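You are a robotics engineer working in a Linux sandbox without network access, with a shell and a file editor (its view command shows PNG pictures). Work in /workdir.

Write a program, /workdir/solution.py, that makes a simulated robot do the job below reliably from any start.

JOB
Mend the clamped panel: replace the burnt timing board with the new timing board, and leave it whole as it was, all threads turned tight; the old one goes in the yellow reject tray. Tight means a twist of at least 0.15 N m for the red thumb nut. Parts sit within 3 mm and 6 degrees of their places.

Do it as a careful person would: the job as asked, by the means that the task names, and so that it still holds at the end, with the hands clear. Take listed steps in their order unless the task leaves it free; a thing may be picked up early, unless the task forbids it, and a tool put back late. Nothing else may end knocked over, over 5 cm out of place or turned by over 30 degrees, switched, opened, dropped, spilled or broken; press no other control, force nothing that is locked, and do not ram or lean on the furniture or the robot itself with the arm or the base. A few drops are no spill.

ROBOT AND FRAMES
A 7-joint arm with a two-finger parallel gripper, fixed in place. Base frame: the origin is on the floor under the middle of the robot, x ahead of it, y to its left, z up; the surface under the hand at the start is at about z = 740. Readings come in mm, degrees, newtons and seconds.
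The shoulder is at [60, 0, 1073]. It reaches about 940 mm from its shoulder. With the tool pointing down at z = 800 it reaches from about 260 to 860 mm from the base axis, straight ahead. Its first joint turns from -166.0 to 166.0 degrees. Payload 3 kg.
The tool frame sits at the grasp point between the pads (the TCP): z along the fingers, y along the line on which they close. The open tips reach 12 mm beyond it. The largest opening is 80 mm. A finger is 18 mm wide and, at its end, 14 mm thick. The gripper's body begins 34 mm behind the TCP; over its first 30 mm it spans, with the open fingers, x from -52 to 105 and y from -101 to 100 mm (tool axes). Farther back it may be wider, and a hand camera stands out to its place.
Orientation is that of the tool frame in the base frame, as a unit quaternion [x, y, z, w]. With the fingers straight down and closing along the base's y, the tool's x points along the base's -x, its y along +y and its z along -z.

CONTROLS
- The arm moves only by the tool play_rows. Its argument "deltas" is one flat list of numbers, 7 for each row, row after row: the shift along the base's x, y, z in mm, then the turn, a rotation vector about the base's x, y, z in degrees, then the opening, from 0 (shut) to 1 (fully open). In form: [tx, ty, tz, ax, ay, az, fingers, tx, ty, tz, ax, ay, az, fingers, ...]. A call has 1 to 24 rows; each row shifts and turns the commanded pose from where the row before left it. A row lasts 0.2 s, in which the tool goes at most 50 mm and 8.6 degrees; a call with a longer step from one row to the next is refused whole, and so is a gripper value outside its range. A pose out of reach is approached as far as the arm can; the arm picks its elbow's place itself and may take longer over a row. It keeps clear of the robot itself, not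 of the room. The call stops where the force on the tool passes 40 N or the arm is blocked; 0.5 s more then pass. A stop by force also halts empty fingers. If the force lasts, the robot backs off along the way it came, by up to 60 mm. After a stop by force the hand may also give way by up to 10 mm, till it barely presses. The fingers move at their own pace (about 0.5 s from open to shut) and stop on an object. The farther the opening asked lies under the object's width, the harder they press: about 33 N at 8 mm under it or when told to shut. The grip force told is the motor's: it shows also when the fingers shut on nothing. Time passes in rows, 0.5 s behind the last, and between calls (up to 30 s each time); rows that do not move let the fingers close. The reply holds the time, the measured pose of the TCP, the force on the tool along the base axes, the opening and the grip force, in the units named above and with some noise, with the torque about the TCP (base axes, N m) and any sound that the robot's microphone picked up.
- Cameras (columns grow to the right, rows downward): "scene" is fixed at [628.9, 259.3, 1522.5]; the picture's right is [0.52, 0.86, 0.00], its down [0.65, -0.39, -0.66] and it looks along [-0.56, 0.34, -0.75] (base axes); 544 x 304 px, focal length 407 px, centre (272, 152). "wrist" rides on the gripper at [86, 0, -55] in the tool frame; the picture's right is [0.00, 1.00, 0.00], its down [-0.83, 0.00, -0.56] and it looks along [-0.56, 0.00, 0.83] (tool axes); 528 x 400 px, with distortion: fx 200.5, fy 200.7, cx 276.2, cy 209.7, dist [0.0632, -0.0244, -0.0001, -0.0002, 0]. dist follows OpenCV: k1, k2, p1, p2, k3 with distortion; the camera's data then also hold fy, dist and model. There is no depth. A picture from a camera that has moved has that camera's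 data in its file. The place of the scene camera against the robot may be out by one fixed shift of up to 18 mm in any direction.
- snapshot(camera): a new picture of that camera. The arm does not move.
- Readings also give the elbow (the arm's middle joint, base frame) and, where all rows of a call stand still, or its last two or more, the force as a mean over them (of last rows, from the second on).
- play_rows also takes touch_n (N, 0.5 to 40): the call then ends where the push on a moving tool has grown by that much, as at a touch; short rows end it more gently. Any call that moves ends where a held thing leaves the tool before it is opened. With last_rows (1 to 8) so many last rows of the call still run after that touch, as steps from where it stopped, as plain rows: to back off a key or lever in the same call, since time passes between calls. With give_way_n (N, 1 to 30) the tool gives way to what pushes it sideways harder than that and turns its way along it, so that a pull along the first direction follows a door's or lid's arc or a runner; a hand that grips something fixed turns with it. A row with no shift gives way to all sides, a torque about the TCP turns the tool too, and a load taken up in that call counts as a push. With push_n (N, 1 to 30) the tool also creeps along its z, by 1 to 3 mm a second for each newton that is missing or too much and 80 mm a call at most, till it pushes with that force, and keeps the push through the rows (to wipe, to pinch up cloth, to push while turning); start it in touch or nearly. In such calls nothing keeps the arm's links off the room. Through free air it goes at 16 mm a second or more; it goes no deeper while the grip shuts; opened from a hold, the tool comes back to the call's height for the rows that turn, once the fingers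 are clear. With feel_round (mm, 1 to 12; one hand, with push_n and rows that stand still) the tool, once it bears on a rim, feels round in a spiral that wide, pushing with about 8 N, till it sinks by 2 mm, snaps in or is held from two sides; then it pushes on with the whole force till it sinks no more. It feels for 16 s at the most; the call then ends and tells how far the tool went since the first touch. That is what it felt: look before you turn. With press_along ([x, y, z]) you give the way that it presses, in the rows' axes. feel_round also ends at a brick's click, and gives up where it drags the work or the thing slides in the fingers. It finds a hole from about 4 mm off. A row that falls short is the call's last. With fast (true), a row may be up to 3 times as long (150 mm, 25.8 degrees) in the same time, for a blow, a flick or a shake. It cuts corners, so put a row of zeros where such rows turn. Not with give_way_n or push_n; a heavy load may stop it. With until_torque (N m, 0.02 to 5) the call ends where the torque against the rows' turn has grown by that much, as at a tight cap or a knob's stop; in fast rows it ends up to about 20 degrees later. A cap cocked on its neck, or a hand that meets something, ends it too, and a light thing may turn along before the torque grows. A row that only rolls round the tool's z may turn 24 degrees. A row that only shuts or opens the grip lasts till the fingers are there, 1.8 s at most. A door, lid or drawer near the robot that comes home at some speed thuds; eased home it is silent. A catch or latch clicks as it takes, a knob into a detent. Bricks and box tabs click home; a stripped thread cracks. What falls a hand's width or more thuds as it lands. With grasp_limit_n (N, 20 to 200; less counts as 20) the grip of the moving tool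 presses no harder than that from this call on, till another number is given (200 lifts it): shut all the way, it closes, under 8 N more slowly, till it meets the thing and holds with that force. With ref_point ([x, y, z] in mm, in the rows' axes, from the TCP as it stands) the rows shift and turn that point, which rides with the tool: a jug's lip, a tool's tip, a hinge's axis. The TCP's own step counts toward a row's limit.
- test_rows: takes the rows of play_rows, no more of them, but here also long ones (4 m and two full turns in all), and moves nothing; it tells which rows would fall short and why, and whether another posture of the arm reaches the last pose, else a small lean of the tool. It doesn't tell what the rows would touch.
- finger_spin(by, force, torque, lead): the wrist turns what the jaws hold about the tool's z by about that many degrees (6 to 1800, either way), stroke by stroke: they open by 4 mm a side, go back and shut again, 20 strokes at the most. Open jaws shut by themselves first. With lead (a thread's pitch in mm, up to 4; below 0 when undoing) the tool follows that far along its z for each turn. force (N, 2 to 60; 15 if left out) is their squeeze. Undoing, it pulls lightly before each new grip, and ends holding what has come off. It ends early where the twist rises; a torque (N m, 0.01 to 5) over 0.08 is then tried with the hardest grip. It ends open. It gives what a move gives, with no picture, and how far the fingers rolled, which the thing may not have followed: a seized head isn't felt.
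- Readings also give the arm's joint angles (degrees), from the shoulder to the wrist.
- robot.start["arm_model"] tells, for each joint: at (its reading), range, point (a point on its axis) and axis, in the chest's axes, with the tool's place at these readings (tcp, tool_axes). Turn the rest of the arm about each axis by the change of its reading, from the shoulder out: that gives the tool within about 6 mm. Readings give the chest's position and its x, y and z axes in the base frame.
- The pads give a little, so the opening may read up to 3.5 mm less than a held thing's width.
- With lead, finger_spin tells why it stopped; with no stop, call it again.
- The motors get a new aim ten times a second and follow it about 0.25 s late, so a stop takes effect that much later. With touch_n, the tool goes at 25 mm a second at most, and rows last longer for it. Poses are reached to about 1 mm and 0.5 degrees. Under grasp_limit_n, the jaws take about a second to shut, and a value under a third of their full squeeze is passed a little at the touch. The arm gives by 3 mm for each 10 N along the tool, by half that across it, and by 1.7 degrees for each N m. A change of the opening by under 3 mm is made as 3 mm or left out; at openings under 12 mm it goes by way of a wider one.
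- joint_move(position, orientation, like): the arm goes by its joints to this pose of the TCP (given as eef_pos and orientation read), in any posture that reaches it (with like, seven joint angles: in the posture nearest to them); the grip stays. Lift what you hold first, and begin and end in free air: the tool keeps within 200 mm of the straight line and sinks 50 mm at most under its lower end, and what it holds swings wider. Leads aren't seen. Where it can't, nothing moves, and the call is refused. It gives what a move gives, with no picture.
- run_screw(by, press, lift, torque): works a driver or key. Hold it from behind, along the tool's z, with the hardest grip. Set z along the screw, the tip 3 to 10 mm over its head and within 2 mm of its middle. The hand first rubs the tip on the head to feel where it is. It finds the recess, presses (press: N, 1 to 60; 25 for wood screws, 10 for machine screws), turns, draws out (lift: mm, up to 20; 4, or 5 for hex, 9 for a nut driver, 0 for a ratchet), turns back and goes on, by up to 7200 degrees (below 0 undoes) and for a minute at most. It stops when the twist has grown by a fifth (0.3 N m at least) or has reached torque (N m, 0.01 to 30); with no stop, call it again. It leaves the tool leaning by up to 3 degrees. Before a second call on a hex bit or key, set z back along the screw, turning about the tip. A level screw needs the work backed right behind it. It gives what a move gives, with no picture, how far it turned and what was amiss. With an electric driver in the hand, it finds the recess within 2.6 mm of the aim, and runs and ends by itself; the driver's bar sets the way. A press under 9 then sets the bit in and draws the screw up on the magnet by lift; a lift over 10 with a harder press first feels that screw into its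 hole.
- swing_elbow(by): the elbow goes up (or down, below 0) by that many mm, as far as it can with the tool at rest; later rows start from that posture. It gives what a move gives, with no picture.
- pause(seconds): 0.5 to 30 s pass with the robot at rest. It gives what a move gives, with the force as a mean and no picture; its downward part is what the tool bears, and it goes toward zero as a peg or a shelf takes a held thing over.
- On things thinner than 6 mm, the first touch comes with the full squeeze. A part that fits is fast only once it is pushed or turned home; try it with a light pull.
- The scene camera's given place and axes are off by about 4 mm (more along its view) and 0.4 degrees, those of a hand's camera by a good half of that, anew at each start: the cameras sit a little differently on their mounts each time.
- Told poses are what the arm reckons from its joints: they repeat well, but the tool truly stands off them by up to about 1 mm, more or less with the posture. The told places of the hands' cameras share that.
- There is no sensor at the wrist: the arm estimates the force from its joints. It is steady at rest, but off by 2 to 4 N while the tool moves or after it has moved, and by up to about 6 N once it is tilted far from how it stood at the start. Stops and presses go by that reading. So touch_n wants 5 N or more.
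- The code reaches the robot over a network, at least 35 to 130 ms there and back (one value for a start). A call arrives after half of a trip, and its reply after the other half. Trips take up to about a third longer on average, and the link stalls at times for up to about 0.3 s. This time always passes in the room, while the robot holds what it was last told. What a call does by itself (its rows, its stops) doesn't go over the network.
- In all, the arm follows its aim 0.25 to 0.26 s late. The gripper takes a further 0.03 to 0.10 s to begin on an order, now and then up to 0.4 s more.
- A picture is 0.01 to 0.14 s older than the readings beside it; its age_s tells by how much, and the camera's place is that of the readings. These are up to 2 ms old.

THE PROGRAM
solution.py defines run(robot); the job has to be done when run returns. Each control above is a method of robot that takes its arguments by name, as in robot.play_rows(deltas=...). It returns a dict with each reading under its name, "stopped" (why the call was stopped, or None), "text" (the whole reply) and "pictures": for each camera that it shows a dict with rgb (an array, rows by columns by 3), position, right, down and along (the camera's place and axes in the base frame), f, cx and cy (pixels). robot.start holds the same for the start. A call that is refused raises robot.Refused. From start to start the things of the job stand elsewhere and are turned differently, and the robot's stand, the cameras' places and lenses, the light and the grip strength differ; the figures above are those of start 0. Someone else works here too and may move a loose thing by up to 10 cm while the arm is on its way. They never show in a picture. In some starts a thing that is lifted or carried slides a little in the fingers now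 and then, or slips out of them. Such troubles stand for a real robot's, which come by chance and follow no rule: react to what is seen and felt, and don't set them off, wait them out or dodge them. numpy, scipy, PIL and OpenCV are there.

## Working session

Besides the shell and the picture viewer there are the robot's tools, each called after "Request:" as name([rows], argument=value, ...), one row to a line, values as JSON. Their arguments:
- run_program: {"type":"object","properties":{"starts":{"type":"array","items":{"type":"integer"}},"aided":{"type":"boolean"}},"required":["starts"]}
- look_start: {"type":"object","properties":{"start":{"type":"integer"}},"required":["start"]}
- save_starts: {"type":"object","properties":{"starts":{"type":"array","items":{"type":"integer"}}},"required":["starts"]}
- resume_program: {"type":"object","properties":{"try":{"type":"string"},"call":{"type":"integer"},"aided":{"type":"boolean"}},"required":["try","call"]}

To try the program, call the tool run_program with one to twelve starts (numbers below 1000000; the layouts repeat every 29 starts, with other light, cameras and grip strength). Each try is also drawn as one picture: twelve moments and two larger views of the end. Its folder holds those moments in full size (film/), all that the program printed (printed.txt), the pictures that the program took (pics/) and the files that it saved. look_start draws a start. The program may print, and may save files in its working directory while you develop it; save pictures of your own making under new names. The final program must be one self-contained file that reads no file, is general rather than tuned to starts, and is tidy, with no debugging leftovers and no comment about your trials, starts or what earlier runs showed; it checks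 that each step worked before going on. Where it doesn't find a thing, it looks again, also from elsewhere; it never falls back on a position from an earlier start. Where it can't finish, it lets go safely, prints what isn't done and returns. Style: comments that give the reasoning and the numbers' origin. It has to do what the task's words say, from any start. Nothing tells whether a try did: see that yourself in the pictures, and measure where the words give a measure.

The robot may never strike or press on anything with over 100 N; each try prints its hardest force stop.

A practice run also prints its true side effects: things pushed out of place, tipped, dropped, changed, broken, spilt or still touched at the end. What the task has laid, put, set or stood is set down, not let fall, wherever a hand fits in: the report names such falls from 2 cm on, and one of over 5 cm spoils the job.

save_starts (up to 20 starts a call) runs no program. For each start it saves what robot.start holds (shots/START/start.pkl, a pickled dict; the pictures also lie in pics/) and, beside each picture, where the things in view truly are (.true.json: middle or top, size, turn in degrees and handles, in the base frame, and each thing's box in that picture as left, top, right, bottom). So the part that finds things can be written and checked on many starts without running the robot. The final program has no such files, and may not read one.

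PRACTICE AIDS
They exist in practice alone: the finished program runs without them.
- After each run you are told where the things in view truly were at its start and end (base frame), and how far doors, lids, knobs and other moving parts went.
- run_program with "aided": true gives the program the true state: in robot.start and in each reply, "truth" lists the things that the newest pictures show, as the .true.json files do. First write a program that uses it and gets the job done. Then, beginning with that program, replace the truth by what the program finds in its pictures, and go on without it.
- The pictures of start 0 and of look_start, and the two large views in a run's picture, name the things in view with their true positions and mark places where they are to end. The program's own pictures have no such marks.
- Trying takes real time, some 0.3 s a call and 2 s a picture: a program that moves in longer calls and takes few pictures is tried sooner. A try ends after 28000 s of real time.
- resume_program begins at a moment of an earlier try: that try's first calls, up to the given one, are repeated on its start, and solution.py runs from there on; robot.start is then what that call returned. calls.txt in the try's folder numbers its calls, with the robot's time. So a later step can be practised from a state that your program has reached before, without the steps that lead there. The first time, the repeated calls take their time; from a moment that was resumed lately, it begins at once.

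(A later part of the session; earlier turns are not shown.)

```bash
cd /workdir && wc -l src/*.py && cat src/a_core.py
```

```text
  301 src/a_core.py
  133 src/b_parts.py
  189 src/c_arm.py
  446 src/d_cell.py
  316 src/e_job.py
 1385 total
import copy
import itertools
from dataclasses import dataclass, field
from functools import partial

import cv2
import numpy as np
from scipy.ndimage import map_coordinates
from scipy.spatial.transform import Rotation

# ---------------------------------------------------------------- poses

def pose(x=0.0, y=0.0, z=0.0, yaw=0.0):
    """A level frame as a 4 x 4 matrix."""
    frame = np.eye(4)
    frame[:3, :3] = Rotation.from_euler("z", yaw, degrees=True).as_matrix()
    frame[:3, 3] = x, y, z
    return frame


DOWN = np.diag([1.0, -1.0, -1.0, 1.0])  # turns a level frame into a tool that points down


def moved(frame, step):
    """The frame shifted by step[:3] and turned about its origin by step[3:] (base axes)."""
    new = frame.copy()
    new[:3, :3] = Rotation.from_rotvec(step[3:], degrees=True).as_matrix() @ frame[:3, :3]
    new[:3, 3] += step[:3]
    return new


def lifted(frame, height):
    return moved(frame, [0, 0, height, 0, 0, 0])


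def between(start, end):
    """The step that moved() needs to get from one frame to the other."""
    turn = Rotation.from_matrix(end[:3, :3] @ start[:3, :3].T).as_rotvec(degrees=True)
    return np.r_[end[:3, 3] - start[:3, 3], turn]


def place(frame, points):
    return np.asarray(points, float) @ frame[:3, :3].T + frame[:3, 3]


def inverse(frame):
    return np.linalg.inv(frame)


def yaw_of(frame):
    return np.degrees(np.arctan2(frame[1, 0], frame[0, 0]))


def tilt_of(frame):
    return np.degrees(np.arccos(np.clip(abs(frame[2, 2]), 0, 1)))


def wrap(angle, period=360.0):
    return (angle + period / 2) % period - period / 2


def grid(half_x, half_y, cell):
    """Points of the xy plane round the origin, with rows along y and columns along x."""
    x, y = np.meshgrid(*(np.arange(-half, half + cell / 2, cell) for half in (half_x, half_y)))
    return np.stack([x, y, 0 * x], -1)


# ---------------------------------------------------------------- pictures

# Weights of red, green and blue that make a part stand out from what lies round it.
TINTS = {
    "orange": (1, 0, -1), "not orange": (-1, 0, 1), "red": (1, -1, 0), "blue": (-1, 0, 1),
    "green": (-1, 1, 0), "cream": (1, 0, 0), "dark": (-0.4, -0.4, -0.2), "grey": (0.4, 0.4, 0.2),
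}


def camera_of(picture):
    frame = np.eye(4)
    frame[:3] = np.column_stack([picture[key] for key in ("right", "down", "along", "position")])
    return frame


class View:
    """One picture with its camera's told frame. `mount` is that frame's error in its own axes."""

    def __init__(self, picture, told, mount=np.zeros(6), tool=None, opening=0.0):
        self.rgb = np.asarray(picture["rgb"], np.float32)
        self.told = told
        self.camera = self.told @ moved(np.eye(4), mount)
        self.focal = np.array([picture["f"], picture.get("fy", picture["f"])], float)
        self.centre = np.array([picture["cx"], picture["cy"]], float)
        self.dist = np.array(picture.get("dist", np.zeros(5)), float)
        self.tool = tool
        self.tints = {}
        self.clear = np.ones(self.rgb.shape[:2], np.uint8)
        if tool is not None:
            self._mask_hand(opening)

    def _mask_hand(self, opening):
        """Blanks the gripper's body and the fingers, which slant outward from the pads."""
        self.clear[int(0.94 * len(self.clear)):] = 0
        for side in (1, -1):
            for piece in (((10.5, 2, 13), (-8, 2, 14)), ((-2, 8, 16), (-34, 16, 29))):
                self.blank(place(self.tool, [(x, side * (opening / 2 + y), z) for z, *ys in piece
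                                             for y in ys for x in (-9.5, 9.5)]))

    def blank(self, points):
        """Takes what lies behind a body with these corners out of the picture."""
        pixels = self.project(points).clip(-2000, 2000).round().astype(np.int32)
        cv2.fillConvexPoly(self.clear, cv2.convexHull(pixels), 0)

    def project(self, points, camera=None):
        local = place(inverse(self.camera if camera is None else camera), points)
        xy = local[..., :2] / np.maximum(local[..., 2:], 1e-6)
        x, y = xy[..., 0], xy[..., 1]
        # The lens formula folds back beyond the picture's corners (r * r = 3), so it is held there.
        r2 = np.minimum(x * x + y * y, 3.0)
        k1, k2, p1, p2, k3 = self.dist
        xy = xy * (1 + r2 * (k1 + r2 * (k2 + r2 * k3)) + 2 * (p1 * y + p2 * x).clip(-0.1, 0.1))[..., None]
        return (xy + r2[..., None] * [p2, p1]) * self.focal + self.centre

    def on_level(self, pixels, z):
        """Where the sight lines of these pixels meet the height z (those that do)."""
        lens = np.array([[self.focal[0], 0, self.centre[0]], [0, self.focal[1], self.centre[1]], [0, 0, 1]])
        if not len(pixels):
            return np.zeros((0, 3))
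        flat = cv2.undistortPoints(np.array(pixels, float)[:, None], lens, self.dist)[:, 0]
        rays = np.column_stack([flat, np.ones(len(flat))]) @ self.camera[:3, :3].T
        rays = rays[rays[:, 2] < -0.05]
        return self.camera[:3, 3] + rays * (z - self.camera[2, 3]) / rays[:, 2:]

    def shows(self, pixels):
        """Which of these pixels lie in the picture and aren't hidden by the hand."""
        height, width = self.clear.shape
        u, v = np.moveaxis(np.round(pixels).clip(-1, 10000).astype(int), -1, 0)
        inside = (u >= 0) & (u < width) & (v >= 0) & (v < height)
        return inside & (self.clear[v.clip(0, height - 1), u.clip(0, width - 1)] > 0)

    def tint(self, name):
        if name not in self.tints:
            self.tints[name] = cv2.GaussianBlur(self.rgb @ np.float32(TINTS[name]), (0, 0), 0.7)
        return self.tints[name]

    def from_above(self, frame, half_x, half_y, cell):
        """The frame's xy plane as a map (rows along y, columns along x), and where it is seen."""
        pixels = self.project(place(frame, grid(half_x, half_y, cell))).clip(-9, 9999)
        rgb = cv2.remap(self.rgb, pixels.astype(np.float32), None, cv2.INTER_LINEAR)
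        return rgb, self.shows(pixels)


# ---------------------------------------------------------------- outlines and their fit

EDGE_NOISE = 0.7  # pixels; more than one edge point's scatter, since neighbours err alike
GOOD_FIT = 0.5    # share of an outline that has to be met; shade and other parts hide some of it


class Outline:
    """Points along an edge of a part, across which a tint falls outward.

    `wall` is the depth of a wall of the same colour under the edge: where that wall faces
    the camera, the visible border is its foot. None leaves those points out.
    """

    def __init__(self, points, normals, tint, wall=0.0, weight=1.0):
        self.points, self.normals = np.array(points, float), np.array(normals, float)
        self.tint, self.wall, self.weight = tint, wall, weight


def ring(x, y, z, radius, tint, count=16, **options):
    angles = np.arange(count) * 2 * np.pi / count
    normals = np.column_stack([np.cos(angles), np.sin(angles), 0 * angles])
    return Outline(np.array([x, y, z]) + radius * normals, normals, tint, **options)


def box(x, y, z, length, width, tint, counts=(8, 8), sides=("+x", "-x", "+y", "-y"), **options):
    points, normals = [], []
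    for side in sides:
        axis, sign = "xy".index(side[1]), float(side[0] + "1")
        size = np.array([length, width, 0.0])
        normal, along = sign * np.eye(3)[axis], np.eye(3)[1 - axis]
        for share in (np.arange(counts[1 - axis]) + 1) / (counts[1 - axis] + 1) - 0.5:
            points.append(np.array([x, y, z]) + size * (normal / 2 + share * along))
            normals.append(normal)
    return Outline(points, normals, tint, **options)


def find_edges(view, outlines, frame, reach):
    """Looks for each outline point's edge within `reach` pixels across it.

    Gives the points (part axes), the picture's directions across the edge, the edge's place
    along these, its weight, and the number of points that should have been seen.
    """
    found, expected = [], 0
    offsets = np.arange(-np.ceil(reach) - 1, np.ceil(reach) + 1.1, 0.5)
    eye = place(inverse(frame), view.camera[:3, 3])
    for outline in outlines:
        points, normals = outline.points.copy(), outline.normals
        facing = np.sum((eye - points) * normals, 1) > 0
        if outline.wall:
            points[facing, 2] -= outline.wall
        pixels = view.project(place(frame, points))
        along = view.project(place(frame, points + 0.2 * np.cross(normals, [0, 0, 1]))) - pixels
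        along /= np.linalg.norm(along, axis=1, keepdims=True) + 1e-9
        across = along[:, ::-1] * [1, -1]
        outward = view.project(place(frame, points + 0.2 * normals)) - pixels
        across *= np.sign(np.sum(across * outward, 1))[:, None]
        seen = view.shows(pixels) & view.shows(pixels + 2 * across) & view.shows(pixels - 2 * across)
        if outline.wall is None:
            seen &= ~facing
        line = pixels[:, None] + offsets[:, None] * across[:, None]
        profile = np.mean([map_coordinates(view.tint(outline.tint), (line + s * along[:, None]).T[::-1],
                                           order=1, mode="nearest").T for s in (-0.7, 0.7)], 0)
        fall = profile[:, :-2] - profile[:, 2:]
        if outline.tint == "grey":  # bare metal is lighter or darker than its ground, by the light
            fall = abs(fall)
        # Of two like edges the nearer one counts.
        best = np.argmax((fall * (1 - 0.5 * (offsets[1:-1] / offsets[-1]) ** 2))[:, 1:-1], 1) + 1
        before, peak, after = (fall[np.arange(len(best)), best + i] for i in (-1, 0, 1))
        shift = offsets[best + 1] + 0.25 * (after - before) / np.maximum(2 * peak - before - after, 1e-6)
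        good = seen & (peak > 3.5) & (peak >= np.maximum(before, after))  # 3.5 levels is over the grain
        weight = outline.weight * np.clip(peak / 10, 0, 1)
        rows = np.column_stack([points, across, np.sum(pixels * across, 1) + shift, weight])
        found.append(rows[good])
        expected += seen.sum()
    found = np.vstack(found)
    return found[:, :3], found[:, 3:5], found[:, 5], found[:, 6], expected


def fit(views, outlines, frame, slack, reaches=(7, 4, 2.5), mount_slack=None):
    """Moves a frame till its outlines lie on the pictures' edges.

    `slack` tells how far the frame may be off (three shifts in mm, three turns in degrees).
    With `mount_slack` the camera's mount is fitted too. Gives the frame, the share of the
    outline that was met within a pixel, and the mount.
    """
    slack = np.r_[slack, mount_slack] if mount_slack is not None else np.array(slack, float)
    change, share = np.zeros(len(slack)), 0.0

    def misses(change):
        trial = moved(frame, change[:6])
        cameras = [v.told @ moved(np.eye(4), change[6:]) if len(change) > 6 else None for v in views]
        return np.concatenate([np.sum(view.project(place(trial, points), camera) * across, 1) - edge
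                               for view, camera, (points, across, edge, _, _)
                               in zip(views, cameras, edges)])

    for reach in reaches:
        edges = [find_edges(view, outlines, moved(frame, change[:6]), reach) for view in views]
        weights = np.concatenate([edge[3] for edge in edges])
        if len(weights) < 12:
            return frame, 0.0, change[6:]
        for _ in range(5):  # Gauss-Newton; edges far off the rest count for little
            miss = misses(change)
            slopes = np.column_stack([(misses(change + 0.01 * unit) - miss) / 0.01
                                      for unit in np.eye(len(change))])
            weighted = slopes.T * weights / (1 + (miss / (reach / 4)) ** 2) / EDGE_NOISE ** 2
            change = change - np.linalg.solve(weighted @ slopes + np.diag(slack ** -2),
                                              weighted @ miss + change * slack ** -2)
        if len(change) > 6:
            for view in views:
                view.camera = view.told @ moved(np.eye(4), change[6:])
        share = np.sum(abs(misses(change)) < 1.0) / sum(edge[4] for edge in edges)
    return moved(frame, change[:6]), share, change[6:]


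# Hue range (degrees) and least saturation of each colour, wide enough for shade and colour cast.
COLOURS = {"red": (-18, 13, 0.42), "orange": (15, 43, 0.55), "yellow": (43, 66, 0.55),
           "green": (125, 180, 0.35), "blue": (203, 240, 0.62)}


def coloured(rgb, colour):
    """Where a picture has that colour. Black is what is under half as bright as its surroundings."""
    hue, saturation, value = cv2.split(cv2.cvtColor(cv2.GaussianBlur(rgb, (0, 0), 0.7), cv2.COLOR_RGB2HSV))
    if colour == "black":
        return value < 0.5 * cv2.morphologyEx(value, cv2.MORPH_CLOSE, np.ones((45, 45), np.uint8))
    low, high, least = COLOURS[colour]
    return ((hue - low) % 360 < high - low) & (saturation > least) & (value > 18)


def patches(view, frame, colour, length, width, radius, count):
    """Where a frame's plane shows a rectangle of that colour and size best: frames along its length."""
    cell = 1.0 if length < 60 else 2.0
    rgb, seen = view.from_above(frame, radius, radius, cell)
    # What is hidden speaks a little against a patch, both inside it and round it.
    inside = np.where(seen, coloured(rgb, colour), 0.3).astype(np.float32)
    outside = np.where(seen, inside, 0.15).astype(np.float32)
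    half = int((np.hypot(length, width) / 2 + 9) / cell)
    y, x = np.mgrid[-half:half + 1, -half:half + 1] * cell
    scores, angles = [], np.arange(0, 180, 6 if length > 60 else 12)
    for angle in np.radians(angles):
        beyond = np.maximum(abs(x * np.cos(angle) + y * np.sin(angle)) - length / 2,
                            abs(y * np.cos(angle) - x * np.sin(angle)) - width / 2)
        core, rim = np.float32(beyond < 0), np.float32((beyond > 0) & (beyond < 6))
        scores.append(cv2.filter2D(inside, -1, core / core.sum(), borderType=cv2.BORDER_CONSTANT)
                      - cv2.filter2D(outside, -1, rim / rim.sum(), borderType=cv2.BORDER_REPLICATE))
    best, which = np.max(scores, 0), np.argmax(scores, 0)
    found = []
    while len(found) < count and best.max() > 0.28:
        row, column = np.unravel_index(np.argmax(best), best.shape)
        found.append(frame @ pose(column * cell - radius, row * cell - radius, 0, angles[which[row, column]]))
        cv2.circle(best, (int(column), int(row)), int(0.8 * width / cell), 0, -1)
    return found
```

```bash
cd /workdir && cat src/b_parts.py src/c_arm.py
```

```text
# ---------------------------------------------------------------- the panel and its parts
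# Sizes are in mm and were measured on the parts. The panel's frame lies on the bench under the
# middle between the two studs, with x along them and y toward the back. A part's frame lies at
# its foot. A block is (x, y, length, width, top): the room that something takes up.

SIDES = (1, -1)
STUD_X, STUD_TIP = 47.0, 61.0
CLAMPS = [(124.0 * side, y) for side in SIDES for y in (-86.0, 66.0)]
CLAMP_TOP, STRIP_TOP, PANEL_TOP = 22.6, 32.5, 20.0
FRONT, RIGHT = -90.0, 0.0  # directions in the panel's frame

PANEL_OUTLINES = (
    [box(x, y, CLAMP_TOP, 27.3, 27.3, "orange", (5, 5), wall=None) for x, y in CLAMPS]
    + [ring(x, y, CLAMP_TOP + 1.2, 4.0, "not orange", 12) for x, y in CLAMPS]
    + [box(84 * side, -54.8, STRIP_TOP, 32.4, 16, "green", (5, 2), ("+y", "+x" if side > 0 else "-x"))
       for side in SIDES])
PANEL_COLOURS = {"green": [(0, -55, 200, 16, STRIP_TOP)],
                 "orange": [(x, y, 28, 28, 24) for x, y in CLAMPS]}
PANEL_BLOCKS = ([(0, -10, 268, 172, PANEL_TOP)] + PANEL_COLOURS["green"] + PANEL_COLOURS["orange"]
                + [block for side in SIDES for block in (
                    (30 * side, -52, 32, 9, 36.5),        # the strip's sockets
                    (30 * side, -27, 6, 6, 31.5),         # posts under the board
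                    (STUD_X * side, 0, 12, 12, 31.5),
                    (STUD_X * side, 0, 5, 5, STUD_TIP))])


def corners(block, foot=0.0):
    x, y, length, width, top = block
    return [(x + i * length / 2, y + j * width / 2, z) for i in SIDES for j in SIDES for z in (foot, top)]


def net(xs, ys, zs, spacing):
    """Points through a box, at most `spacing` apart."""
    axes = [np.linspace(low, high, int(np.ceil(abs(high - low) / spacing)) + 1) for low, high in (xs, ys, zs)]
    return np.stack(np.meshgrid(*axes), -1).reshape(-1, 3)


class Grasp:
    """Where the tool takes a part (part's frame), how far it opens, and the width it then reads.

    The fingertips reach 12 mm under the tool's point. A grasp `by_touch` sets them down on the part.
    """

    def __init__(self, x, y, z, yaw, opening, width, by_touch=False):
        self.tool, self.opening, self.width = pose(x, y, z, yaw) @ DOWN, opening, width
        self.by_touch = by_touch


@dataclass(eq=False)
class Part:
    """A loose thing: how it looks, how it is taken, where it belongs, and where it was last seen."""

    name: str
    outlines: list
    patch: tuple                  # its colour, and that patch's middle, length, width and direction
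    blocks: list
    grasps: list                  # the best first
    period: int = 360             # the turn after which it is the same again; 0 for a round part
    home: np.ndarray = None       # its frame in the panel's
    facing: float = FRONT         # the side on which the hand's camera is best kept
    parking: tuple = (0, -170)    # about where it can wait, in the panel's frame
    frame: np.ndarray = None
    astray: bool = False          # it has fallen, and `frame` is only a guess
    failed: list = field(default_factory=list)  # the tool's poses in which it couldn't be taken

    @property
    def top(self):
        return max(block[4] for block in self.blocks)

    @property
    def small(self):
        return self.patch[2] < 40

    def points(self):
        """A net of points over its underside, in its own frame."""
        x, y, length, width, _ = self.blocks[0]
        return net((x - length / 2, x + length / 2), (y - width / 2, y + width / 2), (0, 0), 8)

    def corners(self):
        return [corner for block in self.blocks for corner in corners(block)]

    def apart(self, one, other):
        """How far its corners move, at the most, from one frame to the other."""
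        if not self.period:
            axis = [(0, 0, 0), (0, 0, self.top)]
            return np.linalg.norm(place(one, axis) - place(other, axis), axis=1).max()
        return min(np.linalg.norm(place(one @ pose(yaw=turn), self.corners()) - place(other, self.corners()),
                                  axis=1).max() for turn in range(0, 360, self.period))


def thumb_nut(name, side, parking):
    """A red disc on a narrower boss. The fingertips end level with the disc's lower edge."""
    outlines = [ring(0, 0, 14, 12.5, "red", 32, wall=9.5), ring(0, 0, 14, 2.55, "dark", 10)]
    return Part(name, outlines, ("red", (0, 0, 10), 29, 25, 0), [(0, 0, 24, 24, 14)],
                [Grasp(0, 0, 15.5, 0, 34, 24.3)], 0, pose(STUD_X * side, 0, 50), FRONT, parking)


def cable_link(name, side):
    """An amber plate on two plugs. It is taken by the plugs' backs, else by the plate's other edges."""
    return Part(name, [box(0, 0, 9, 26.2, 30.9, "orange", (10, 10))],
                ("orange", (0, 0, 9), 31, 26, 90), [(0, 0, 26, 31, 9)],
                [Grasp(0, 0, 15.5, RIGHT, 39, 30.1), Grasp(0, 0, 15.5, FRONT, 34, 25.2)],
                180, pose(30 * side, -39.8, 35), RIGHT, (70, -160))


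def shield_cover():
    """It is taken by its black heat sink, whose finned back gives no clean edge."""
    outlines = ([box(0, -12, 32, 30, 40, "dark", (6, 6), ("+x", "-x", "-y"), wall=15),
                 box(0, -22, 17, 127.5, 85.5, "grey", (10, 7), weight=0.5)]
                + [ring(STUD_X * side, 0, 17, 2.8, "dark", 10) for side in SIDES])
    return Part("shield cover", outlines, ("black", (0, -12, 24), 46, 32, 90),
                [(0, -22, 128, 86, 17), (0, -12, 30, 40, 32)], [Grasp(0, -12, 31, FRONT, 42, 29.7)],
                360, pose(0, 0, 33), FRONT, (-75, -150))


def timing_board(name, colour, facing):
    """It is taken across its edges where it lies high, and by a socket's ends where it lies flat."""
    outlines = ([box(0, -10, 1.6, 112, 50, colour, (14, 8))]
                + [ring(STUD_X * side, 0, 1.6, 6.1, "cream", 16) for side in SIDES]
                + [box(30 * side, -27.8, 5, 27, 8.2, "cream", (5, 1), ("+y", "-y")) for side in SIDES])
    blocks = [(0, -10, 112, 50, 1.6)] + [(30 * side, -28, 31, 9, 5) for side in SIDES]
    grasps = ([Grasp(0, -10, 8.5, RIGHT, 62, 48.8)]
              + [Grasp(-30 * side, -28, 14.1, FRONT, 38, 30.8, by_touch=True) for side in SIDES])
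    return Part(name, outlines, (colour, (0, -10, 1.6), 112, 50, 0), blocks, grasps,
                360, pose(0, 0, 31.5), facing)


def reject_tray():
    walls = [wall for side in SIDES for wall in ((55 * side, 0, 5, 160, 22), (0, 77.5 * side, 115, 5, 22))]
    return Part("reject tray", [box(0, 0, 22, 115, 160, "orange", (12, 16), wall=None)],
                ("yellow", (0, 0, 16), 160, 115, 90), [(0, 0, 115, 160, 4)] + walls, [], 180)


# ---------------------------------------------------------------- the arm

class GiveUp(Exception):
    """A step can't be finished."""


class Mishap(Exception):
    """A part has got away or isn't where it was seen: the step starts again."""


FINGER_TIP = 12.0  # mm beyond the tool's point
TOUCH = 7.0        # N; the force reading wanders by up to 4 N in a move
STILL = np.zeros(6)
WRIST_HEIGHT, WRIST_REACH = 210.0, 795.0  # mm over the tool, and from the shoulder (stretched: 807)
OVERHEAD = 1080.0  # the tool's height that clears the instruction boards (1005 mm) on the bench
NEAREST = 300.0    # mm from the base axis; the told limit is 260


def hand_points(opening):
    """A net over the hand's underside (tool frame): pads, slanting fingers and body."""
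    pad = net((-9, 9), (0, 14), (FINGER_TIP, FINGER_TIP), 3)
    slant = [(x, y, z) for x in (-9, 0, 9) for y, z in ((16, -4), (20, -12), (24, -20), (29, -30))]
    finger = np.vstack([pad, slant]) + [0, opening / 2, 0]
    return np.vstack([finger, finger * [1, -1, 1], net((-52, 105), (-101, 101), (-34, -34), 9)])


class Arm:
    """Moves the tool, and keeps track of the pose that it was last told (`aim`)."""

    def __init__(self, robot):
        self.robot = robot
        model = robot.start["arm_model"]
        self.roll_range = model["range"][6]
        self.shoulder = np.add(robot.start["chest position"], model["point"][1])
        self.held_width = None  # set while a part is held, so that a slip is noticed
        self.sounds = ""
        self._read(robot.start)
        self.aim, self.opening = self.tool, self.width

    def _read(self, reply):
        self.reply = reply
        self.tool = pose(*reply["eef_pos"])
        self.tool[:3, :3] = Rotation.from_quat(reply["orientation"]).as_matrix()
        self.width = reply["grip_width"]
        self.sounds += "".join(line for line in reply["text"].split("\n") if line.startswith("heard"))

    def play(self, steps, openings=None, **options):
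        """Plays one call's rows and tells whether it was stopped or fell short."""
        # The robot rounds each row to a tenth; rounding the running sum keeps that from adding up.
        steps = np.diff(np.round(np.cumsum([STILL] + list(steps), 0), 1), axis=0)
        openings = [self.opening] * len(steps) if openings is None else openings
        rows = np.column_stack([steps, np.clip(np.array(openings) / 80, 0, 1)])
        self._read(self.robot.play_rows(deltas=rows.ravel().tolist(), **options))
        self.opening = openings[-1]
        for step in steps:
            self.aim = moved(self.aim, step)
        stopped = (bool(self.reply["stopped"]) or "out of reach" in self.reply["text"]
                   or abs(between(self.tool, self.aim)).max() > 10)
        if stopped:
            self.aim = self.tool
        if self.held_width is not None and self.width < 0.5 * self.held_width:
            raise Mishap("it slipped out of the fingers")
        return stopped

    def follow(self, frames, pace=45.0, **options):
        """Goes through the frames (`pace` mm a row), resting at each None; tells whether it was stopped."""
        steps, last = [], self.aim
        for frame in frames:
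            if frame is None:
                steps += [STILL] if steps else []
                continue
            step = between(last, frame)
            if abs(step).max() > 0.05:
                count = int(np.ceil(max(np.linalg.norm(step[:3]) / pace, np.linalg.norm(step[3:]) / 8.3)))
                steps, last = steps + [step / count] * count, frame
        return any(self.play(steps[i:i + 24], **options) for i in range(0, len(steps), 24))

    def settle(self, target):
        """Goes the last bit to a pose in free air. The tool moves in steps of 1 mm and 0.5 degrees along
        its own axes, so half a step is left alone, and only part of more is taken out at a time."""
        if all(self.follow([target], 5, touch_n=TOUCH + 2) for _ in range(3)):
            return
        axes = target[:3, :3]
        for _ in range(4):
            error = between(self.tool, target).reshape(2, 3) @ axes
            error = np.where(abs(error) > [[0.6], [0.35]], 0.65 * error, 0)
            if not error.any() or self.play([(error @ axes.T).ravel()]):
                break
        self.aim = target

    def shift(self, z, pace=20.0, **options):
        return self.follow([lifted(self.aim, z)], pace, **options)

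    def feel(self, target, beyond=0.0, pace=3.0, way=(0, 0, -1)):
        """Goes along `way` till it touches, at most `beyond` past the target. Tells how far short
        of the target it is. A stray force reading can end a move, so an early touch is tried twice."""
        def short(frame):
            return (target[:3, 3] - frame[:3, 3]) @ way

        for _ in range(4):
            before = short(self.tool)
            end = moved(self.aim, np.r_[np.array(way) * (short(self.aim) + beyond), 0, 0, 0])
            touched = self.follow([end], pace, touch_n=TOUCH)
            if not touched or min(before - short(self.tool), short(self.tool)) < 1.5:
                break
        return short(self.tool)

    def fingers(self, opening):
        self.held_width = None
        self.play([STILL], [opening])

    def within_reach(self, tool):
        """That pose, brought nearer to the shoulder or farther from the base as far as is needed."""
        rise = tool[2, 3] + WRIST_HEIGHT - self.shoulder[2]
        outward = tool[:2, 3] - self.shoulder[:2]
        farthest = np.sqrt(WRIST_REACH ** 2 - rise ** 2)
        xy = self.shoulder[:2] + outward * min(1, farthest / np.linalg.norm(outward))
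        return moved(tool, np.r_[xy * max(1, NEAREST / np.linalg.norm(xy)) - tool[:2, 3], 0, 0, 0, 0])

    def turn_to(self, target):
        """The turn about the vertical to that pose that leaves the last joint nearest the middle of
        its range, and the room then left to that joint. The joint also takes up the arm's swing."""
        swing = wrap(np.degrees(np.arctan2(target[1, 3], target[0, 3])
                                - np.arctan2(self.aim[1, 3], self.aim[0, 3])))
        turn = wrap(yaw_of(target) - yaw_of(self.aim))
        off_middle = self.reply["joint angles"][6] + swing - turn - np.mean(self.roll_range)
        return turn + off_middle - wrap(off_middle), np.ptp(self.roll_range) / 2 - abs(wrap(off_middle))

    def strain(self, tool):
        """How awkward a pose is: mm beyond the reach, and degrees within 20 of the last joint's end."""
        return (np.linalg.norm(between(tool, self.within_reach(tool))[:2])
                + max(0, 20 - self.turn_to(tool)[1]))

    def way_to(self, target, spacing):
        """Frames along the straight line to a pose."""
        turn, _ = self.turn_to(target)
        step = between(moved(self.aim, [0, 0, 0, 0, 0, turn]), target)
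        count = int(np.ceil(max(np.linalg.norm(step[:2]) / spacing, abs(turn) / 8, 1)))
        return [moved(moved(self.aim, [0, 0, 0, 0, 0, turn * share]), step * share)
                for share in np.linspace(0, 1, count + 1)]

    def tool_at(self, joints):
        """The tool's pose at these joint angles, by the arm's model."""
        model = self.robot.start["arm_model"]
        chain = pose(*self.robot.start["chest position"])
        for angle, point, axis in zip(np.subtract(joints, model["at"]), model["point"], model["axis"]):
            chain = chain @ moved(pose(*point), np.r_[0, 0, 0, angle * np.array(axis)]) @ inverse(pose(*point))
        tool = pose(*model["tcp"])
        tool[:3, :3] = Rotation.from_matrix(np.transpose(model["tool_axes"])).as_matrix()
        return chain @ tool

    def take_posture(self, joints):
        """Goes to these joint angles in parts of 60 degrees; false where the robot finds no way."""
        start = self.reply["joint angles"]
        count = int(np.ceil(abs(np.subtract(joints, start)).max() / 60))
        for like in np.linspace(start, joints, count + 1)[1:]:
            tool = self.tool_at(like)
            try:
                self._read(self.robot.joint_move(position=tool[:3, 3].tolist(), like=like.tolist(),
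                                                 orientation=Rotation.from_matrix(tool[:3, :3]).as_quat().tolist()))
            except self.robot.Refused:
                return False
            self.aim = self.tool
        return True

    def get_ready(self):
        """Takes a plain posture, elbow up, with the hand over all that stands on the bench.

        The arm may begin hooked behind the pole on its stand (at x -160, y 180; 1.5 m high). It then
        draws the hand back round the pole, and turns to the front while it stands nearly upright.
        """
        self.shift(max(0, OVERHEAD - self.aim[2, 3]), 40)
        x, y, z = self.aim[:3, 3]
        bearing = np.degrees(np.arctan2(y - self.shoulder[1], x - self.shoulder[0]))
        ready = [min(bearing, 80), -18, 0, 135, 0, 63, 0]
        if self.take_posture(ready):
            return
        way = self.way_to(self.tool_at(ready), 40)
        rows = [np.r_[between(one, other), 1] for one, other in zip(way, way[1:])]
        if "fall short" not in self.robot.test_rows(deltas=np.ravel(rows).tolist())["text"]:
            self.follow(way)
            return
        for tool in (pose(-380, 380, z, -90), pose(-420, 0, z, 0)):
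            self.follow(self.way_to(tool @ DOWN, 40))
        postures = ([150, -15, 35, 130, 0, 60, 0], [150, -10, 35, 30, 0, 60, 0], [80, -10, 0, 30, 0, 60, 0], ready)
        if not all(self.take_posture(joints) for joints in postures):
            raise Mishap("the arm doesn't get past the pole on its stand")
```

```bash
cd /workdir && cat src/d_cell.py
```

```text
# ---------------------------------------------------------------- seeing

BENCH_Z = 740.0      # as told; the panel's survey measures it
CARRY_HEIGHT = 38.0  # over the bench: clears the parked cover (32 mm), and a slip falls little
# How a fallen part may lie: higher or lower than thought (mm), rolled or pitched (degrees).
LIES = [(0, 0, 0), (14, 0, 0), (-14, 0, 0), (5, 0, 16), (5, 0, -16), (5, 22, 0), (5, -22, 0)]


def guess_panel(view):
    """The best match of a picture's coloured spots with the clamps, nuts and strip: (score, frame)."""
    def spots(colour, height):
        mask = (coloured(view.rgb, colour) & (view.clear > 0)).astype(np.uint8)
        _, _, stats, centres = cv2.connectedComponentsWithStats(mask)
        areas = stats[:, cv2.CC_STAT_AREA]
        largest = [i for i in np.argsort(-areas) if i and areas[i] > 4][:25]
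        return view.on_level(centres[largest], BENCH_Z + height) @ [1, 1j, 0]

    # Places are complex numbers here, so that a turn and a scale make one factor.
    orange, red, green = spots("orange", 18), spots("red", 58), spots("green", 32)
    clamps = np.array(CLAMPS) @ [1, 1j]
    marks = [(clamps, orange), (STUD_X * np.array(SIDES), red), (84 * np.array(SIDES) - 55j, green)]
    best = (0.0, None)
    for first, second in itertools.permutations(orange, 2):
        for one, other in itertools.combinations(clamps, 2):
            factor = (second - first) / (other - one)
            if not 0.88 < abs(factor) < 1.12:
                continue
            origin = first - factor * one
            misses = np.concatenate([abs((origin + factor * model)[:, None] - seen).min(1)
                                     for model, seen in marks if len(seen)])
            score = np.sum(np.clip(1.3 - misses / 25, 0, 1))
            if score > best[0]:
                best = (score, pose(origin.real, origin.imag, BENCH_Z, np.angle(factor, deg=True)))
    return best


class Cell:
    """The robot with what it knows of the bench: the panel's frame and the loose parts."""

    def __init__(self, robot, parts):
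        self.robot, self.arm, self.parts = robot, Arm(robot), parts
        self.camera_in_tool = inverse(self.arm.tool) @ camera_of(robot.start["pictures"]["wrist"])
        self.mount = np.zeros(6)
        self.panel = None
        self.held = None     # the part in the fingers,
        self.grasp = None    # how it was taken,
        self.in_hand = None  # its frame in the tool's,
        self.sight = None    # and that frame as the hand's camera makes it out

    def look(self):
        """A picture from the hand. Its place is taken from the tool's pose, since the place told
        with it stands half a millimetre off that, and it is the tool that has to get to things."""
        picture, tool = self.robot.snapshot(camera="wrist")["pictures"]["wrist"], self.arm.tool
        return View(picture, tool @ self.camera_in_tool, self.mount, tool, self.arm.width)

    def over(self, x, y, z, yaw=FRONT):
        """The tool pointing down at a place in the panel's frame; the camera is on the side `yaw`."""
        return self.panel @ pose(x, y, z, yaw) @ DOWN

    # ------------------------------------------------------------ room

    def ground(self, points, margin, without=()):
        """The height of the highest known thing within `margin` of each point."""
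        heights = np.full(len(points), self.panel[2, 3])
        things = [(part.frame, part.blocks) for part in self.parts
                  if part.frame is not None and part is not self.held and part not in without]
        for frame, blocks in [(self.panel, PANEL_BLOCKS)] + things:
            local = place(inverse(pose(*frame[:3, 3], yaw_of(frame))), points)[:, :2]
            for block in blocks:
                near = np.all(abs(local - block[:2]) < np.divide(block[2:4], 2) + margin, 1)
                heights[near] = np.maximum(heights[near], place(frame, corners(block))[:, 2].max())
        return heights

    def clearance(self, tool, opening, margin=1.5, without=()):
        """How far the hand in that pose is over everything else."""
        points = place(tool, hand_points(opening))
        return np.min(points[:, 2] - self.ground(points, margin, without))

    def raised(self, tool):
        """That pose, lifted as far as is needed for the hand and its load to move about there."""
        points = hand_points(self.arm.width if self.held else max(self.arm.width, self.arm.opening))
        if self.held:
            points = np.vstack([points, place(self.in_hand, self.held.points())])
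        points = place(tool, points)
        floor = np.maximum(self.ground(points, 14) + 6, self.panel[2, 3] + CARRY_HEIGHT)
        return lifted(tool, max(0, np.max(floor - points[:, 2])))

    def travel(self, target):
        """Goes up, across as low as is clear, and down to the target."""
        arm = self.arm
        pace = 25.0 if self.held else 42.0
        for _ in range(3):
            way = arm.way_to(target, 0.8 * pace)
            heights = np.array([self.raised(frame)[2, 3] for frame in way])
            # Each step is as high as its neighbours need, which covers the stretch between them.
            heights = np.max([heights, np.r_[heights[1:], 0], np.r_[0, heights[:-1]]], 0)
            for frame, height in zip(way, heights):
                frame[2, 3] = height
            first = [way[0], None] if heights[0] > arm.aim[2, 3] + 1 else []
            last = [None, target] if heights[-1] > target[2, 3] + 1 else []
            if not arm.follow(first + way[1:] + last + [None], pace):
                return
            arm.shift(25)
        raise Mishap("the arm didn't get there")

    def look_from(self, tool):
        self.travel(self.raised(self.arm.within_reach(tool)))
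        return self.look()

    # ------------------------------------------------------------ the panel

    def search_views(self):
        """Pictures of the room: those of the start, then from the hand, turned and swung round."""
        arm = self.arm
        scene = self.robot.start["pictures"]["scene"]
        yield View(scene, camera_of(scene))
        yield self.look()
        x, y, z = arm.tool[:3, 3]
        for swing in (0, 40, -40):
            for turn in (0, 60, -60):
                outward = np.degrees(np.arctan2(y, x)) + 180 + turn
                tool = pose(yaw=swing) @ pose(x, y, max(z, BENCH_Z + 320), outward) @ DOWN
                arm.follow(arm.way_to(tool, 40))
                yield self.look()

    def find_panel(self, outlines):
        """Finds the panel by its colours and makes sure of it from close by."""
        arm = self.arm
        arm.get_ready()
        for view in self.search_views():
            score, self.panel = guess_panel(view)
            if score < 4.2:  # of 8 marks; two of them match by construction
                continue
            # Across at the present height, since nothing is known of the bench yet.
            height = max(arm.aim[2, 3] - BENCH_Z, 260)
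            arm.follow(arm.way_to(arm.within_reach(self.over(0, -110, height)), 40))
            score, self.panel = guess_panel(self.look())
            if score < 5.5:
                continue
            view = self.look_from(self.over(0, -60, 180))
            score, self.panel = guess_panel(view)
            if score >= 5.5:
                self.panel, share, _ = fit([view], outlines, self.panel, (8, 8, 8, 0.3, 0.3, 3), (10, 7, 4, 3))
                if share > 0.4:
                    return view
            arm.shift(height - 180, 45)
        raise GiveUp("the panel wasn't found")

    def survey(self, outlines, first_view):
        """Fits the panel and the hand camera's mount together. Views from half a turn round tell
        the one from the other, except in height: a touch on the heat sink settles that."""
        spots = [(-15, -25, 115, -135), (0, -10, 105, -90), (10, -20, 115, -45), (20, -15, 110, 0),
                 (15, 0, 120, 45)]
        views = [first_view] + [self.look_from(self.over(*spot)) for spot in spots]
        self.panel, share, self.mount = fit(views, outlines, self.panel, (5, 5, 5, 0.1, 0.1, 1),
                                            (8, 8, 6, 4, 3, 2.5), (2, 2, 2, 0.3, 0.3, 0.3))
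        if share < 0.45:
            raise Mishap("the panel doesn't look as it should")
        expected = self.over(0, -12, 65 + FINGER_TIP)
        self.arm.opening = 0
        self.travel(lifted(expected, 12))
        error = self.arm.feel(expected, 10, 1.5)
        if abs(error) > 7:
            raise Mishap("the cover isn't where it was seen")
        self.panel[2, 3] += error
        self.mount[:3] += views[-1].told[2, :3] * error
        self.arm.shift(15)
        self.arm.opening = 40

    def bare_bench(self, frame, half_x, half_y, cell):
        """A map of where the bench before the panel is bare, round a frame that lies on it."""
        view = self.look_from(self.over(0, -125, 190))
        if self.held:
            view.blank(place(self.arm.tool @ self.in_hand, self.held.corners()))
        rgb, seen = view.from_above(frame, half_x, half_y, cell)
        points = place(frame, grid(half_x, half_y, cell))
        seen &= self.ground(points.reshape(-1, 3), 3).reshape(seen.shape) <= self.panel[2, 3]
        # Bare bench has the colour of the strip just before the panel, in light or shade, and
        # hangs together with it; the bench's edge and all things on it differ.
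        x, y, _ = np.moveaxis(place(inverse(self.panel), points), -1, 0)
        strip = seen & (abs(x) < 120) & (y > -150) & (y < -112)
        rgb = cv2.GaussianBlur(rgb, (0, 0), 0.8)
        value = rgb.sum(-1)
        shares = rgb / (value[..., None] + 1)
        bare = (seen & (abs(shares - np.median(shares[strip], 0)).max(-1) < 0.025)
                & (value > 0.3 * np.median(value[strip])))
        bare = cv2.morphologyEx(bare.astype(np.uint8), cv2.MORPH_OPEN, np.ones((3, 3), np.uint8))
        labels = cv2.connectedComponents(bare, connectivity=4)[1]
        return bare * np.isin(labels, labels[strip & (bare > 0)])

    # ------------------------------------------------------------ loose parts

    def candidates(self, view, part, radius):
        """Level frames at which the picture has a patch of the part's colour and size."""
        colour, middle, length, width, direction = part.patch
        search = copy.copy(view)
        search.clear = view.clear.copy()
        for other in self.parts:
            if other is not part and other.frame is not None and other.patch[0] == colour:
                search.blank(place(other.frame, other.corners()))
        for block in PANEL_COLOURS.get(colour, []):
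            search.blank(place(self.panel, corners(block, block[4] - 8)))
        for patch in patches(search, pose(*place(part.frame, middle)), colour, length, width, radius, 3):
            for turn in (0, 90, 180, 270)[:part.period // 90 or 1]:
                if turn % 180 == 0 or length < 1.5 * width:
                    yield patch @ pose(yaw=turn - direction) @ pose(*-np.array(middle))

    def taken(self, frame, part):
        """Whether a like part is known to lie at that frame."""
        return any(other is not part and other.frame is not None and other.patch == part.patch
                   and np.linalg.norm(other.frame[:3, 3] - frame[:3, 3]) < 12 for other in self.parts)

    def recognise(self, view, part, radius):
        """Finds a part in one picture, at its last known place or within `radius` of it."""
        if self.held and self.held is not part:
            view.blank(place(self.arm.tool @ self.in_hand, self.held.corners()))
        for guess in [part.frame] + ([] if part.home is None else [self.panel @ part.home]):
            frame, share, _ = fit([view], part.outlines, guess, (4, 4, 1.5, 3, 3, 5))
            if (share > GOOD_FIT + 0.05 and np.linalg.norm(between(guess, frame)[:3]) < 6
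                    and not self.taken(frame, part)):
                return frame
        fits = []
        for guess in self.candidates(view, part, radius):
            middle = place(guess, part.patch[1])
            sight = (view.camera[:3, 3] - middle) / (view.camera[2, 3] - middle[2])
            for rise, roll, pitch in LIES:
                lean = moved(np.eye(4), [0, 0, 0, roll, pitch, 0])
                start = pose(*middle + rise * sight, yaw_of(guess)) @ lean @ pose(*-np.array(part.patch[1]))
                frame, share, _ = fit([view], part.outlines, start, (8, 8, 8, 8, 8, 10), (9, 6, 4, 2.5))
                fits.append((frame, share))
                if share > 0.8 or (share < 0.2 and rise == roll == pitch == 0):
                    break
        # A lean can soak up a poor edge, so it has to earn its place: a hundredth for each degree.
        frame, share = max(fits, key=lambda found: found[1] - 0.01 * tilt_of(found[0]), default=(None, 0))
        return frame if share > GOOD_FIT else None

    def best_grasp(self, part):
        """The best way to take a part as it lies: the grasp and the tool's pose.

        A lean under 5 degrees is left to the pads, since it is hardly more than the fit's scatter.
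        """
        upright = pose(yaw=yaw_of(part.frame if part.period else self.panel))[:3, :3]
        if tilt_of(part.frame) > 5:
            upright = Rotation.align_vectors(part.frame[:3, 2], [0, 0, 1])[0].as_matrix() @ upright
        ways = []
        for order, grasp in enumerate(part.grasps):
            for turn in range(0, 360, part.period or 15):
                tool = pose(yaw=turn) @ grasp.tool
                tool[:3, 3] = place(part.frame, tool[:3, 3])
                tool[:3, :3] = upright @ tool[:3, :3]
                overlap = max(0, -self.clearance(tool, grasp.opening, without=[part]) - 1)
                failures = sum(np.linalg.norm(tool[:3, 3] - other[:3, 3]) < 5
                               and abs(wrap(yaw_of(tool) - yaw_of(other), 180)) < 35 for other in part.failed)
                off = abs(wrap(yaw_of(tool) - yaw_of(self.panel) - part.facing))
                cost = 200 * order + off + 1000 * overlap + 500 * failures + 20 * self.arm.strain(tool)
                ways.append((cost, grasp, tool))
        return min(ways, key=lambda way: way[0])[1:]

    def vantage(self, part, height):
        """A pose from which the camera looks nearly straight down on a part, past the fingers."""
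        yaw = yaw_of(self.best_grasp(part)[1]) if part.grasps else yaw_of(self.panel) + part.facing
        return pose(*place(part.frame, part.patch[1]), yaw) @ pose(-42, 0, height) @ DOWN

    def locate(self, part):
        """Finds a part anew from close by; where it isn't there, from higher up and from the sides."""
        close = 30 + 0.45 * part.patch[2]
        searches = [(0, 0, 0, 120), (150, 0, 0, 200), (150, -60, 110, 260), (150, -60, -110, 260),
                    (230, 90, 0, 320)]
        for height, x, y, radius in searches[part.astray:]:
            if height:
                frame = self.recognise(self.look_from(self.vantage(part, height) @ pose(x, y)), part, radius)
                if frame is None:
                    continue
                part.frame = frame
            for _ in range(3):
                view = self.look_from(self.vantage(part, close))
                frame = self.recognise(view, part, 120)
                if frame is None:
                    break
                shift, part.frame = part.apart(part.frame, frame), frame
                if shift < 15:
                    part.astray = False
                    return view
        raise GiveUp(f"the {part.name} wasn't found")


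# ---------------------------------------------------------------- handling

class Handler(Cell):
    """Takes parts up and lays them down."""

    def pick(self, part, first):
        """Takes a part from where it was found in the picture `first`, and lifts it clear."""
        arm = self.arm
        # A second picture from just over it gives its height and lean, and shows it is still there.
        grasp, near, _ = self.go_over(part)
        second = self.look()
        if fit([second], part.outlines, part.frame, (1.5, 1.5, 1.5, 1, 1, 2), (4, 2.5))[1] < GOOD_FIT - 0.15:
            raise Mishap(f"the {part.name} has moved")
        part.frame = fit([first, second], part.outlines, part.frame, (2, 2, 1, 3, 3, 2), (4, 2.5))[0]
        grasp, near, tool = self.go_over(part)
        arm.settle(near)
        part.failed.append(tool)
        if arm.feel(tool, 4 * grasp.by_touch, 1.5 if grasp.by_touch else 3, tool[:3, 2]) > 2.5:
            raise Mishap("the fingers came down on something")
        if grasp.by_touch:
            arm.follow([arm.aim @ pose(z=-0.4)])
        self.close_on(part, grasp)
        part.failed.clear()
        self.draw_off()

    def go_over(self, part):
        """Brings the open hand over a part. Gives the grasp, the pose in which the fingertips are
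        5 mm over the part, and the pose in which it is taken."""
        grasp, tool = self.best_grasp(part)
        near = tool @ pose(z=grasp.tool[2, 3] - part.top - FINGER_TIP - 5)
        way = between(self.arm.aim, self.raised(near))
        if grasp.opening != self.arm.opening or abs(way).max() > 4:
            self.arm.opening = grasp.opening
            self.travel(self.raised(near))
        return grasp, near, tool

    def close_on(self, part, grasp):
        """Shuts the fingers, and notes how the part sits in them."""
        arm = self.arm
        offset = place(inverse(arm.tool), part.frame[:3, 3])
        arm.fingers(0)
        if abs(arm.width - grasp.width) > 2.6:
            raise Mishap(f"the fingers shut at {arm.width:.0f} mm")
        arm.held_width = grasp.width
        self.held, self.grasp = part, grasp
        self.in_hand = inverse(grasp.tool)  # the pads have squared it
        self.in_hand[[0, 2], 3] = offset[[0, 2]]
        view = self.look()
        seen = fit([view], part.outlines, view.tool @ self.in_hand, (1.5, 1.5, 0.5, 1, 1, 2))[0]
        self.sight = inverse(view.tool) @ seen
        # Seen from the hand, a small part's lean and its place along the line of sight are vague.
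        # There the view from above counts, and later pictures only show whether it has slid.
        if part.small:
            self.in_hand[1, 3] = self.sight[1, 3]
        else:
            self.in_hand = self.sight

    def draw_off(self):
        """Lifts the held part straight up, clear of the studs or sockets."""
        arm = self.arm
        height = self.raised(arm.aim)[2, 3]
        if all(arm.shift(height - arm.aim[2, 3], 4, touch_n=14) for _ in range(4)):
            self.let_go()
            raise Mishap("the part is stuck")

    def check_hold(self):
        """Looks how the held part sits now. Gives the picture, and how far the part may be from
        where it is thought to be in the hand (mm). A large part's slide is measured and allowed for."""
        part, view = self.held, self.look()
        slack = (1.5, 1.5, 0.5, 1, 1, 2) if part.small else (3, 3, 3, 5, 5, 5)
        seen, share, _ = fit([view], part.outlines, view.tool @ self.sight, slack, (9, 6, 4, 2.5))
        sight = inverse(view.tool) @ seen
        if share < GOOD_FIT - 0.15:
            return view, np.inf
        if not part.small:
            self.in_hand = self.sight = sight
        return view, part.apart(sight, self.sight)

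    def tool_for(self, frame):
        """The tool's pose that brings the held part to a frame; a round part leaves the turn free."""
        if not self.held.period:
            return frame @ DOWN @ pose(*-self.in_hand[:3, 3])
        tools = [frame @ pose(yaw=turn) @ inverse(self.in_hand) for turn in range(0, 360, self.held.period)]
        return min(tools, key=lambda tool: abs(wrap(yaw_of(tool) - yaw_of(frame @ self.grasp.tool))))

    def let_go(self, opening=None):
        """Opens, and rises straight up from the part."""
        arm, part = self.arm, self.held
        part.frame = arm.tool @ self.in_hand
        arm.fingers(opening or self.grasp.opening)
        self.held = None
        arm.shift(part.top + FINGER_TIP - self.grasp.tool[2, 3] + 20)

    def set_down(self, frame, early=8.0):
        """Lays the held part at a level frame; false where it bears more than `early` mm too soon."""
        tool = self.tool_for(frame)
        self.travel(self.raised(tool))
        if self.arm.feel(tool, 6, 4) > early:
            self.arm.shift(15)
            return False
        self.let_go()
        return True

    def free_spots(self, part):
        """Up to three frames on the bare bench with room for a part and the fingers."""
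        cell, half_x, half_y, area = 2.0, 330, 90, self.panel @ pose(0, -190)
        bare = self.bare_bench(area, half_x, half_y, cell)
        # The part with its open fingers, and 7 mm round them, has to lie on bare bench.
        yaw = part.facing - yaw_of(part.grasps[0].tool)
        outline = [part.points()]
        for grasp in (part.grasps[0], self.grasp if self.held else self.best_grasp(part)[0]):
            hand = hand_points(grasp.opening)
            outline.append(place(grasp.tool, hand[hand[:, 2] > -10]))
        outline = place(pose(yaw=yaw), np.vstack(outline))[:, :2]
        low, high = outline.min(0) - 7, outline.max(0) + 7
        size, anchor = np.ceil((high - low) / cell).astype(int), (-low / cell).astype(int)
        fits = cv2.erode(bare, np.ones(size[::-1], np.uint8), anchor=anchor.tolist(), borderValue=0) > 0
        places = place(area, grid(half_x, half_y, cell)[fits])
        spots = []
        for i in np.argsort(np.linalg.norm(places - place(self.panel, (*part.parking, 0)), axis=1)):
            frame = pose(*places[i], yaw_of(self.panel) + yaw)
            body = place(frame @ grasp.tool, hand[hand[:, 2] <= -10])
            if (all(np.linalg.norm(places[i] - spot[:3, 3]) > 35 for spot in spots)
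                    and np.all(body[:, 2] > self.ground(body, 5)) and self.arm.strain(frame @ grasp.tool) < 1):
                spots.append(frame)
                if len(spots) == 3:
                    break
        return spots

    def park(self, spots):
        """Lays the held part on one of these spots. One that hangs askew touches down sooner."""
        name = self.held.name
        if not any(self.set_down(spot, early) for early in (8, 20) for spot in spots):
            raise GiveUp(f"the {name} can't be laid down")

    def room_for(self, part):
        spots = self.free_spots(part)
        if not spots:
            raise GiveUp(f"there is no room to lay the {part.name} down")
        return spots

    def on_bench(self, part):
        """Whether a part lies flat on the bench."""
        return part.frame[2, 3] < self.panel[2, 3] + 3 and tilt_of(part.frame) < 6

    def fetch(self, part, view):
        """Picks a part up. Small parts that leave the fingers no way to it are moved aside first."""
        for other in self.parts:
            grasp, tool = self.best_grasp(part)
            alone = [third for third in self.parts if third is not other]
            if (other is not part and other.small and self.on_bench(other)
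                    and self.clearance(tool, grasp.opening, without=alone)
                    < min(-1, self.clearance(tool, grasp.opening, without=self.parts))):
                spots = self.room_for(other)
                self.pick(other, self.locate(other))
                self.park(spots)
                view = self.locate(part)
        self.pick(part, view)
```

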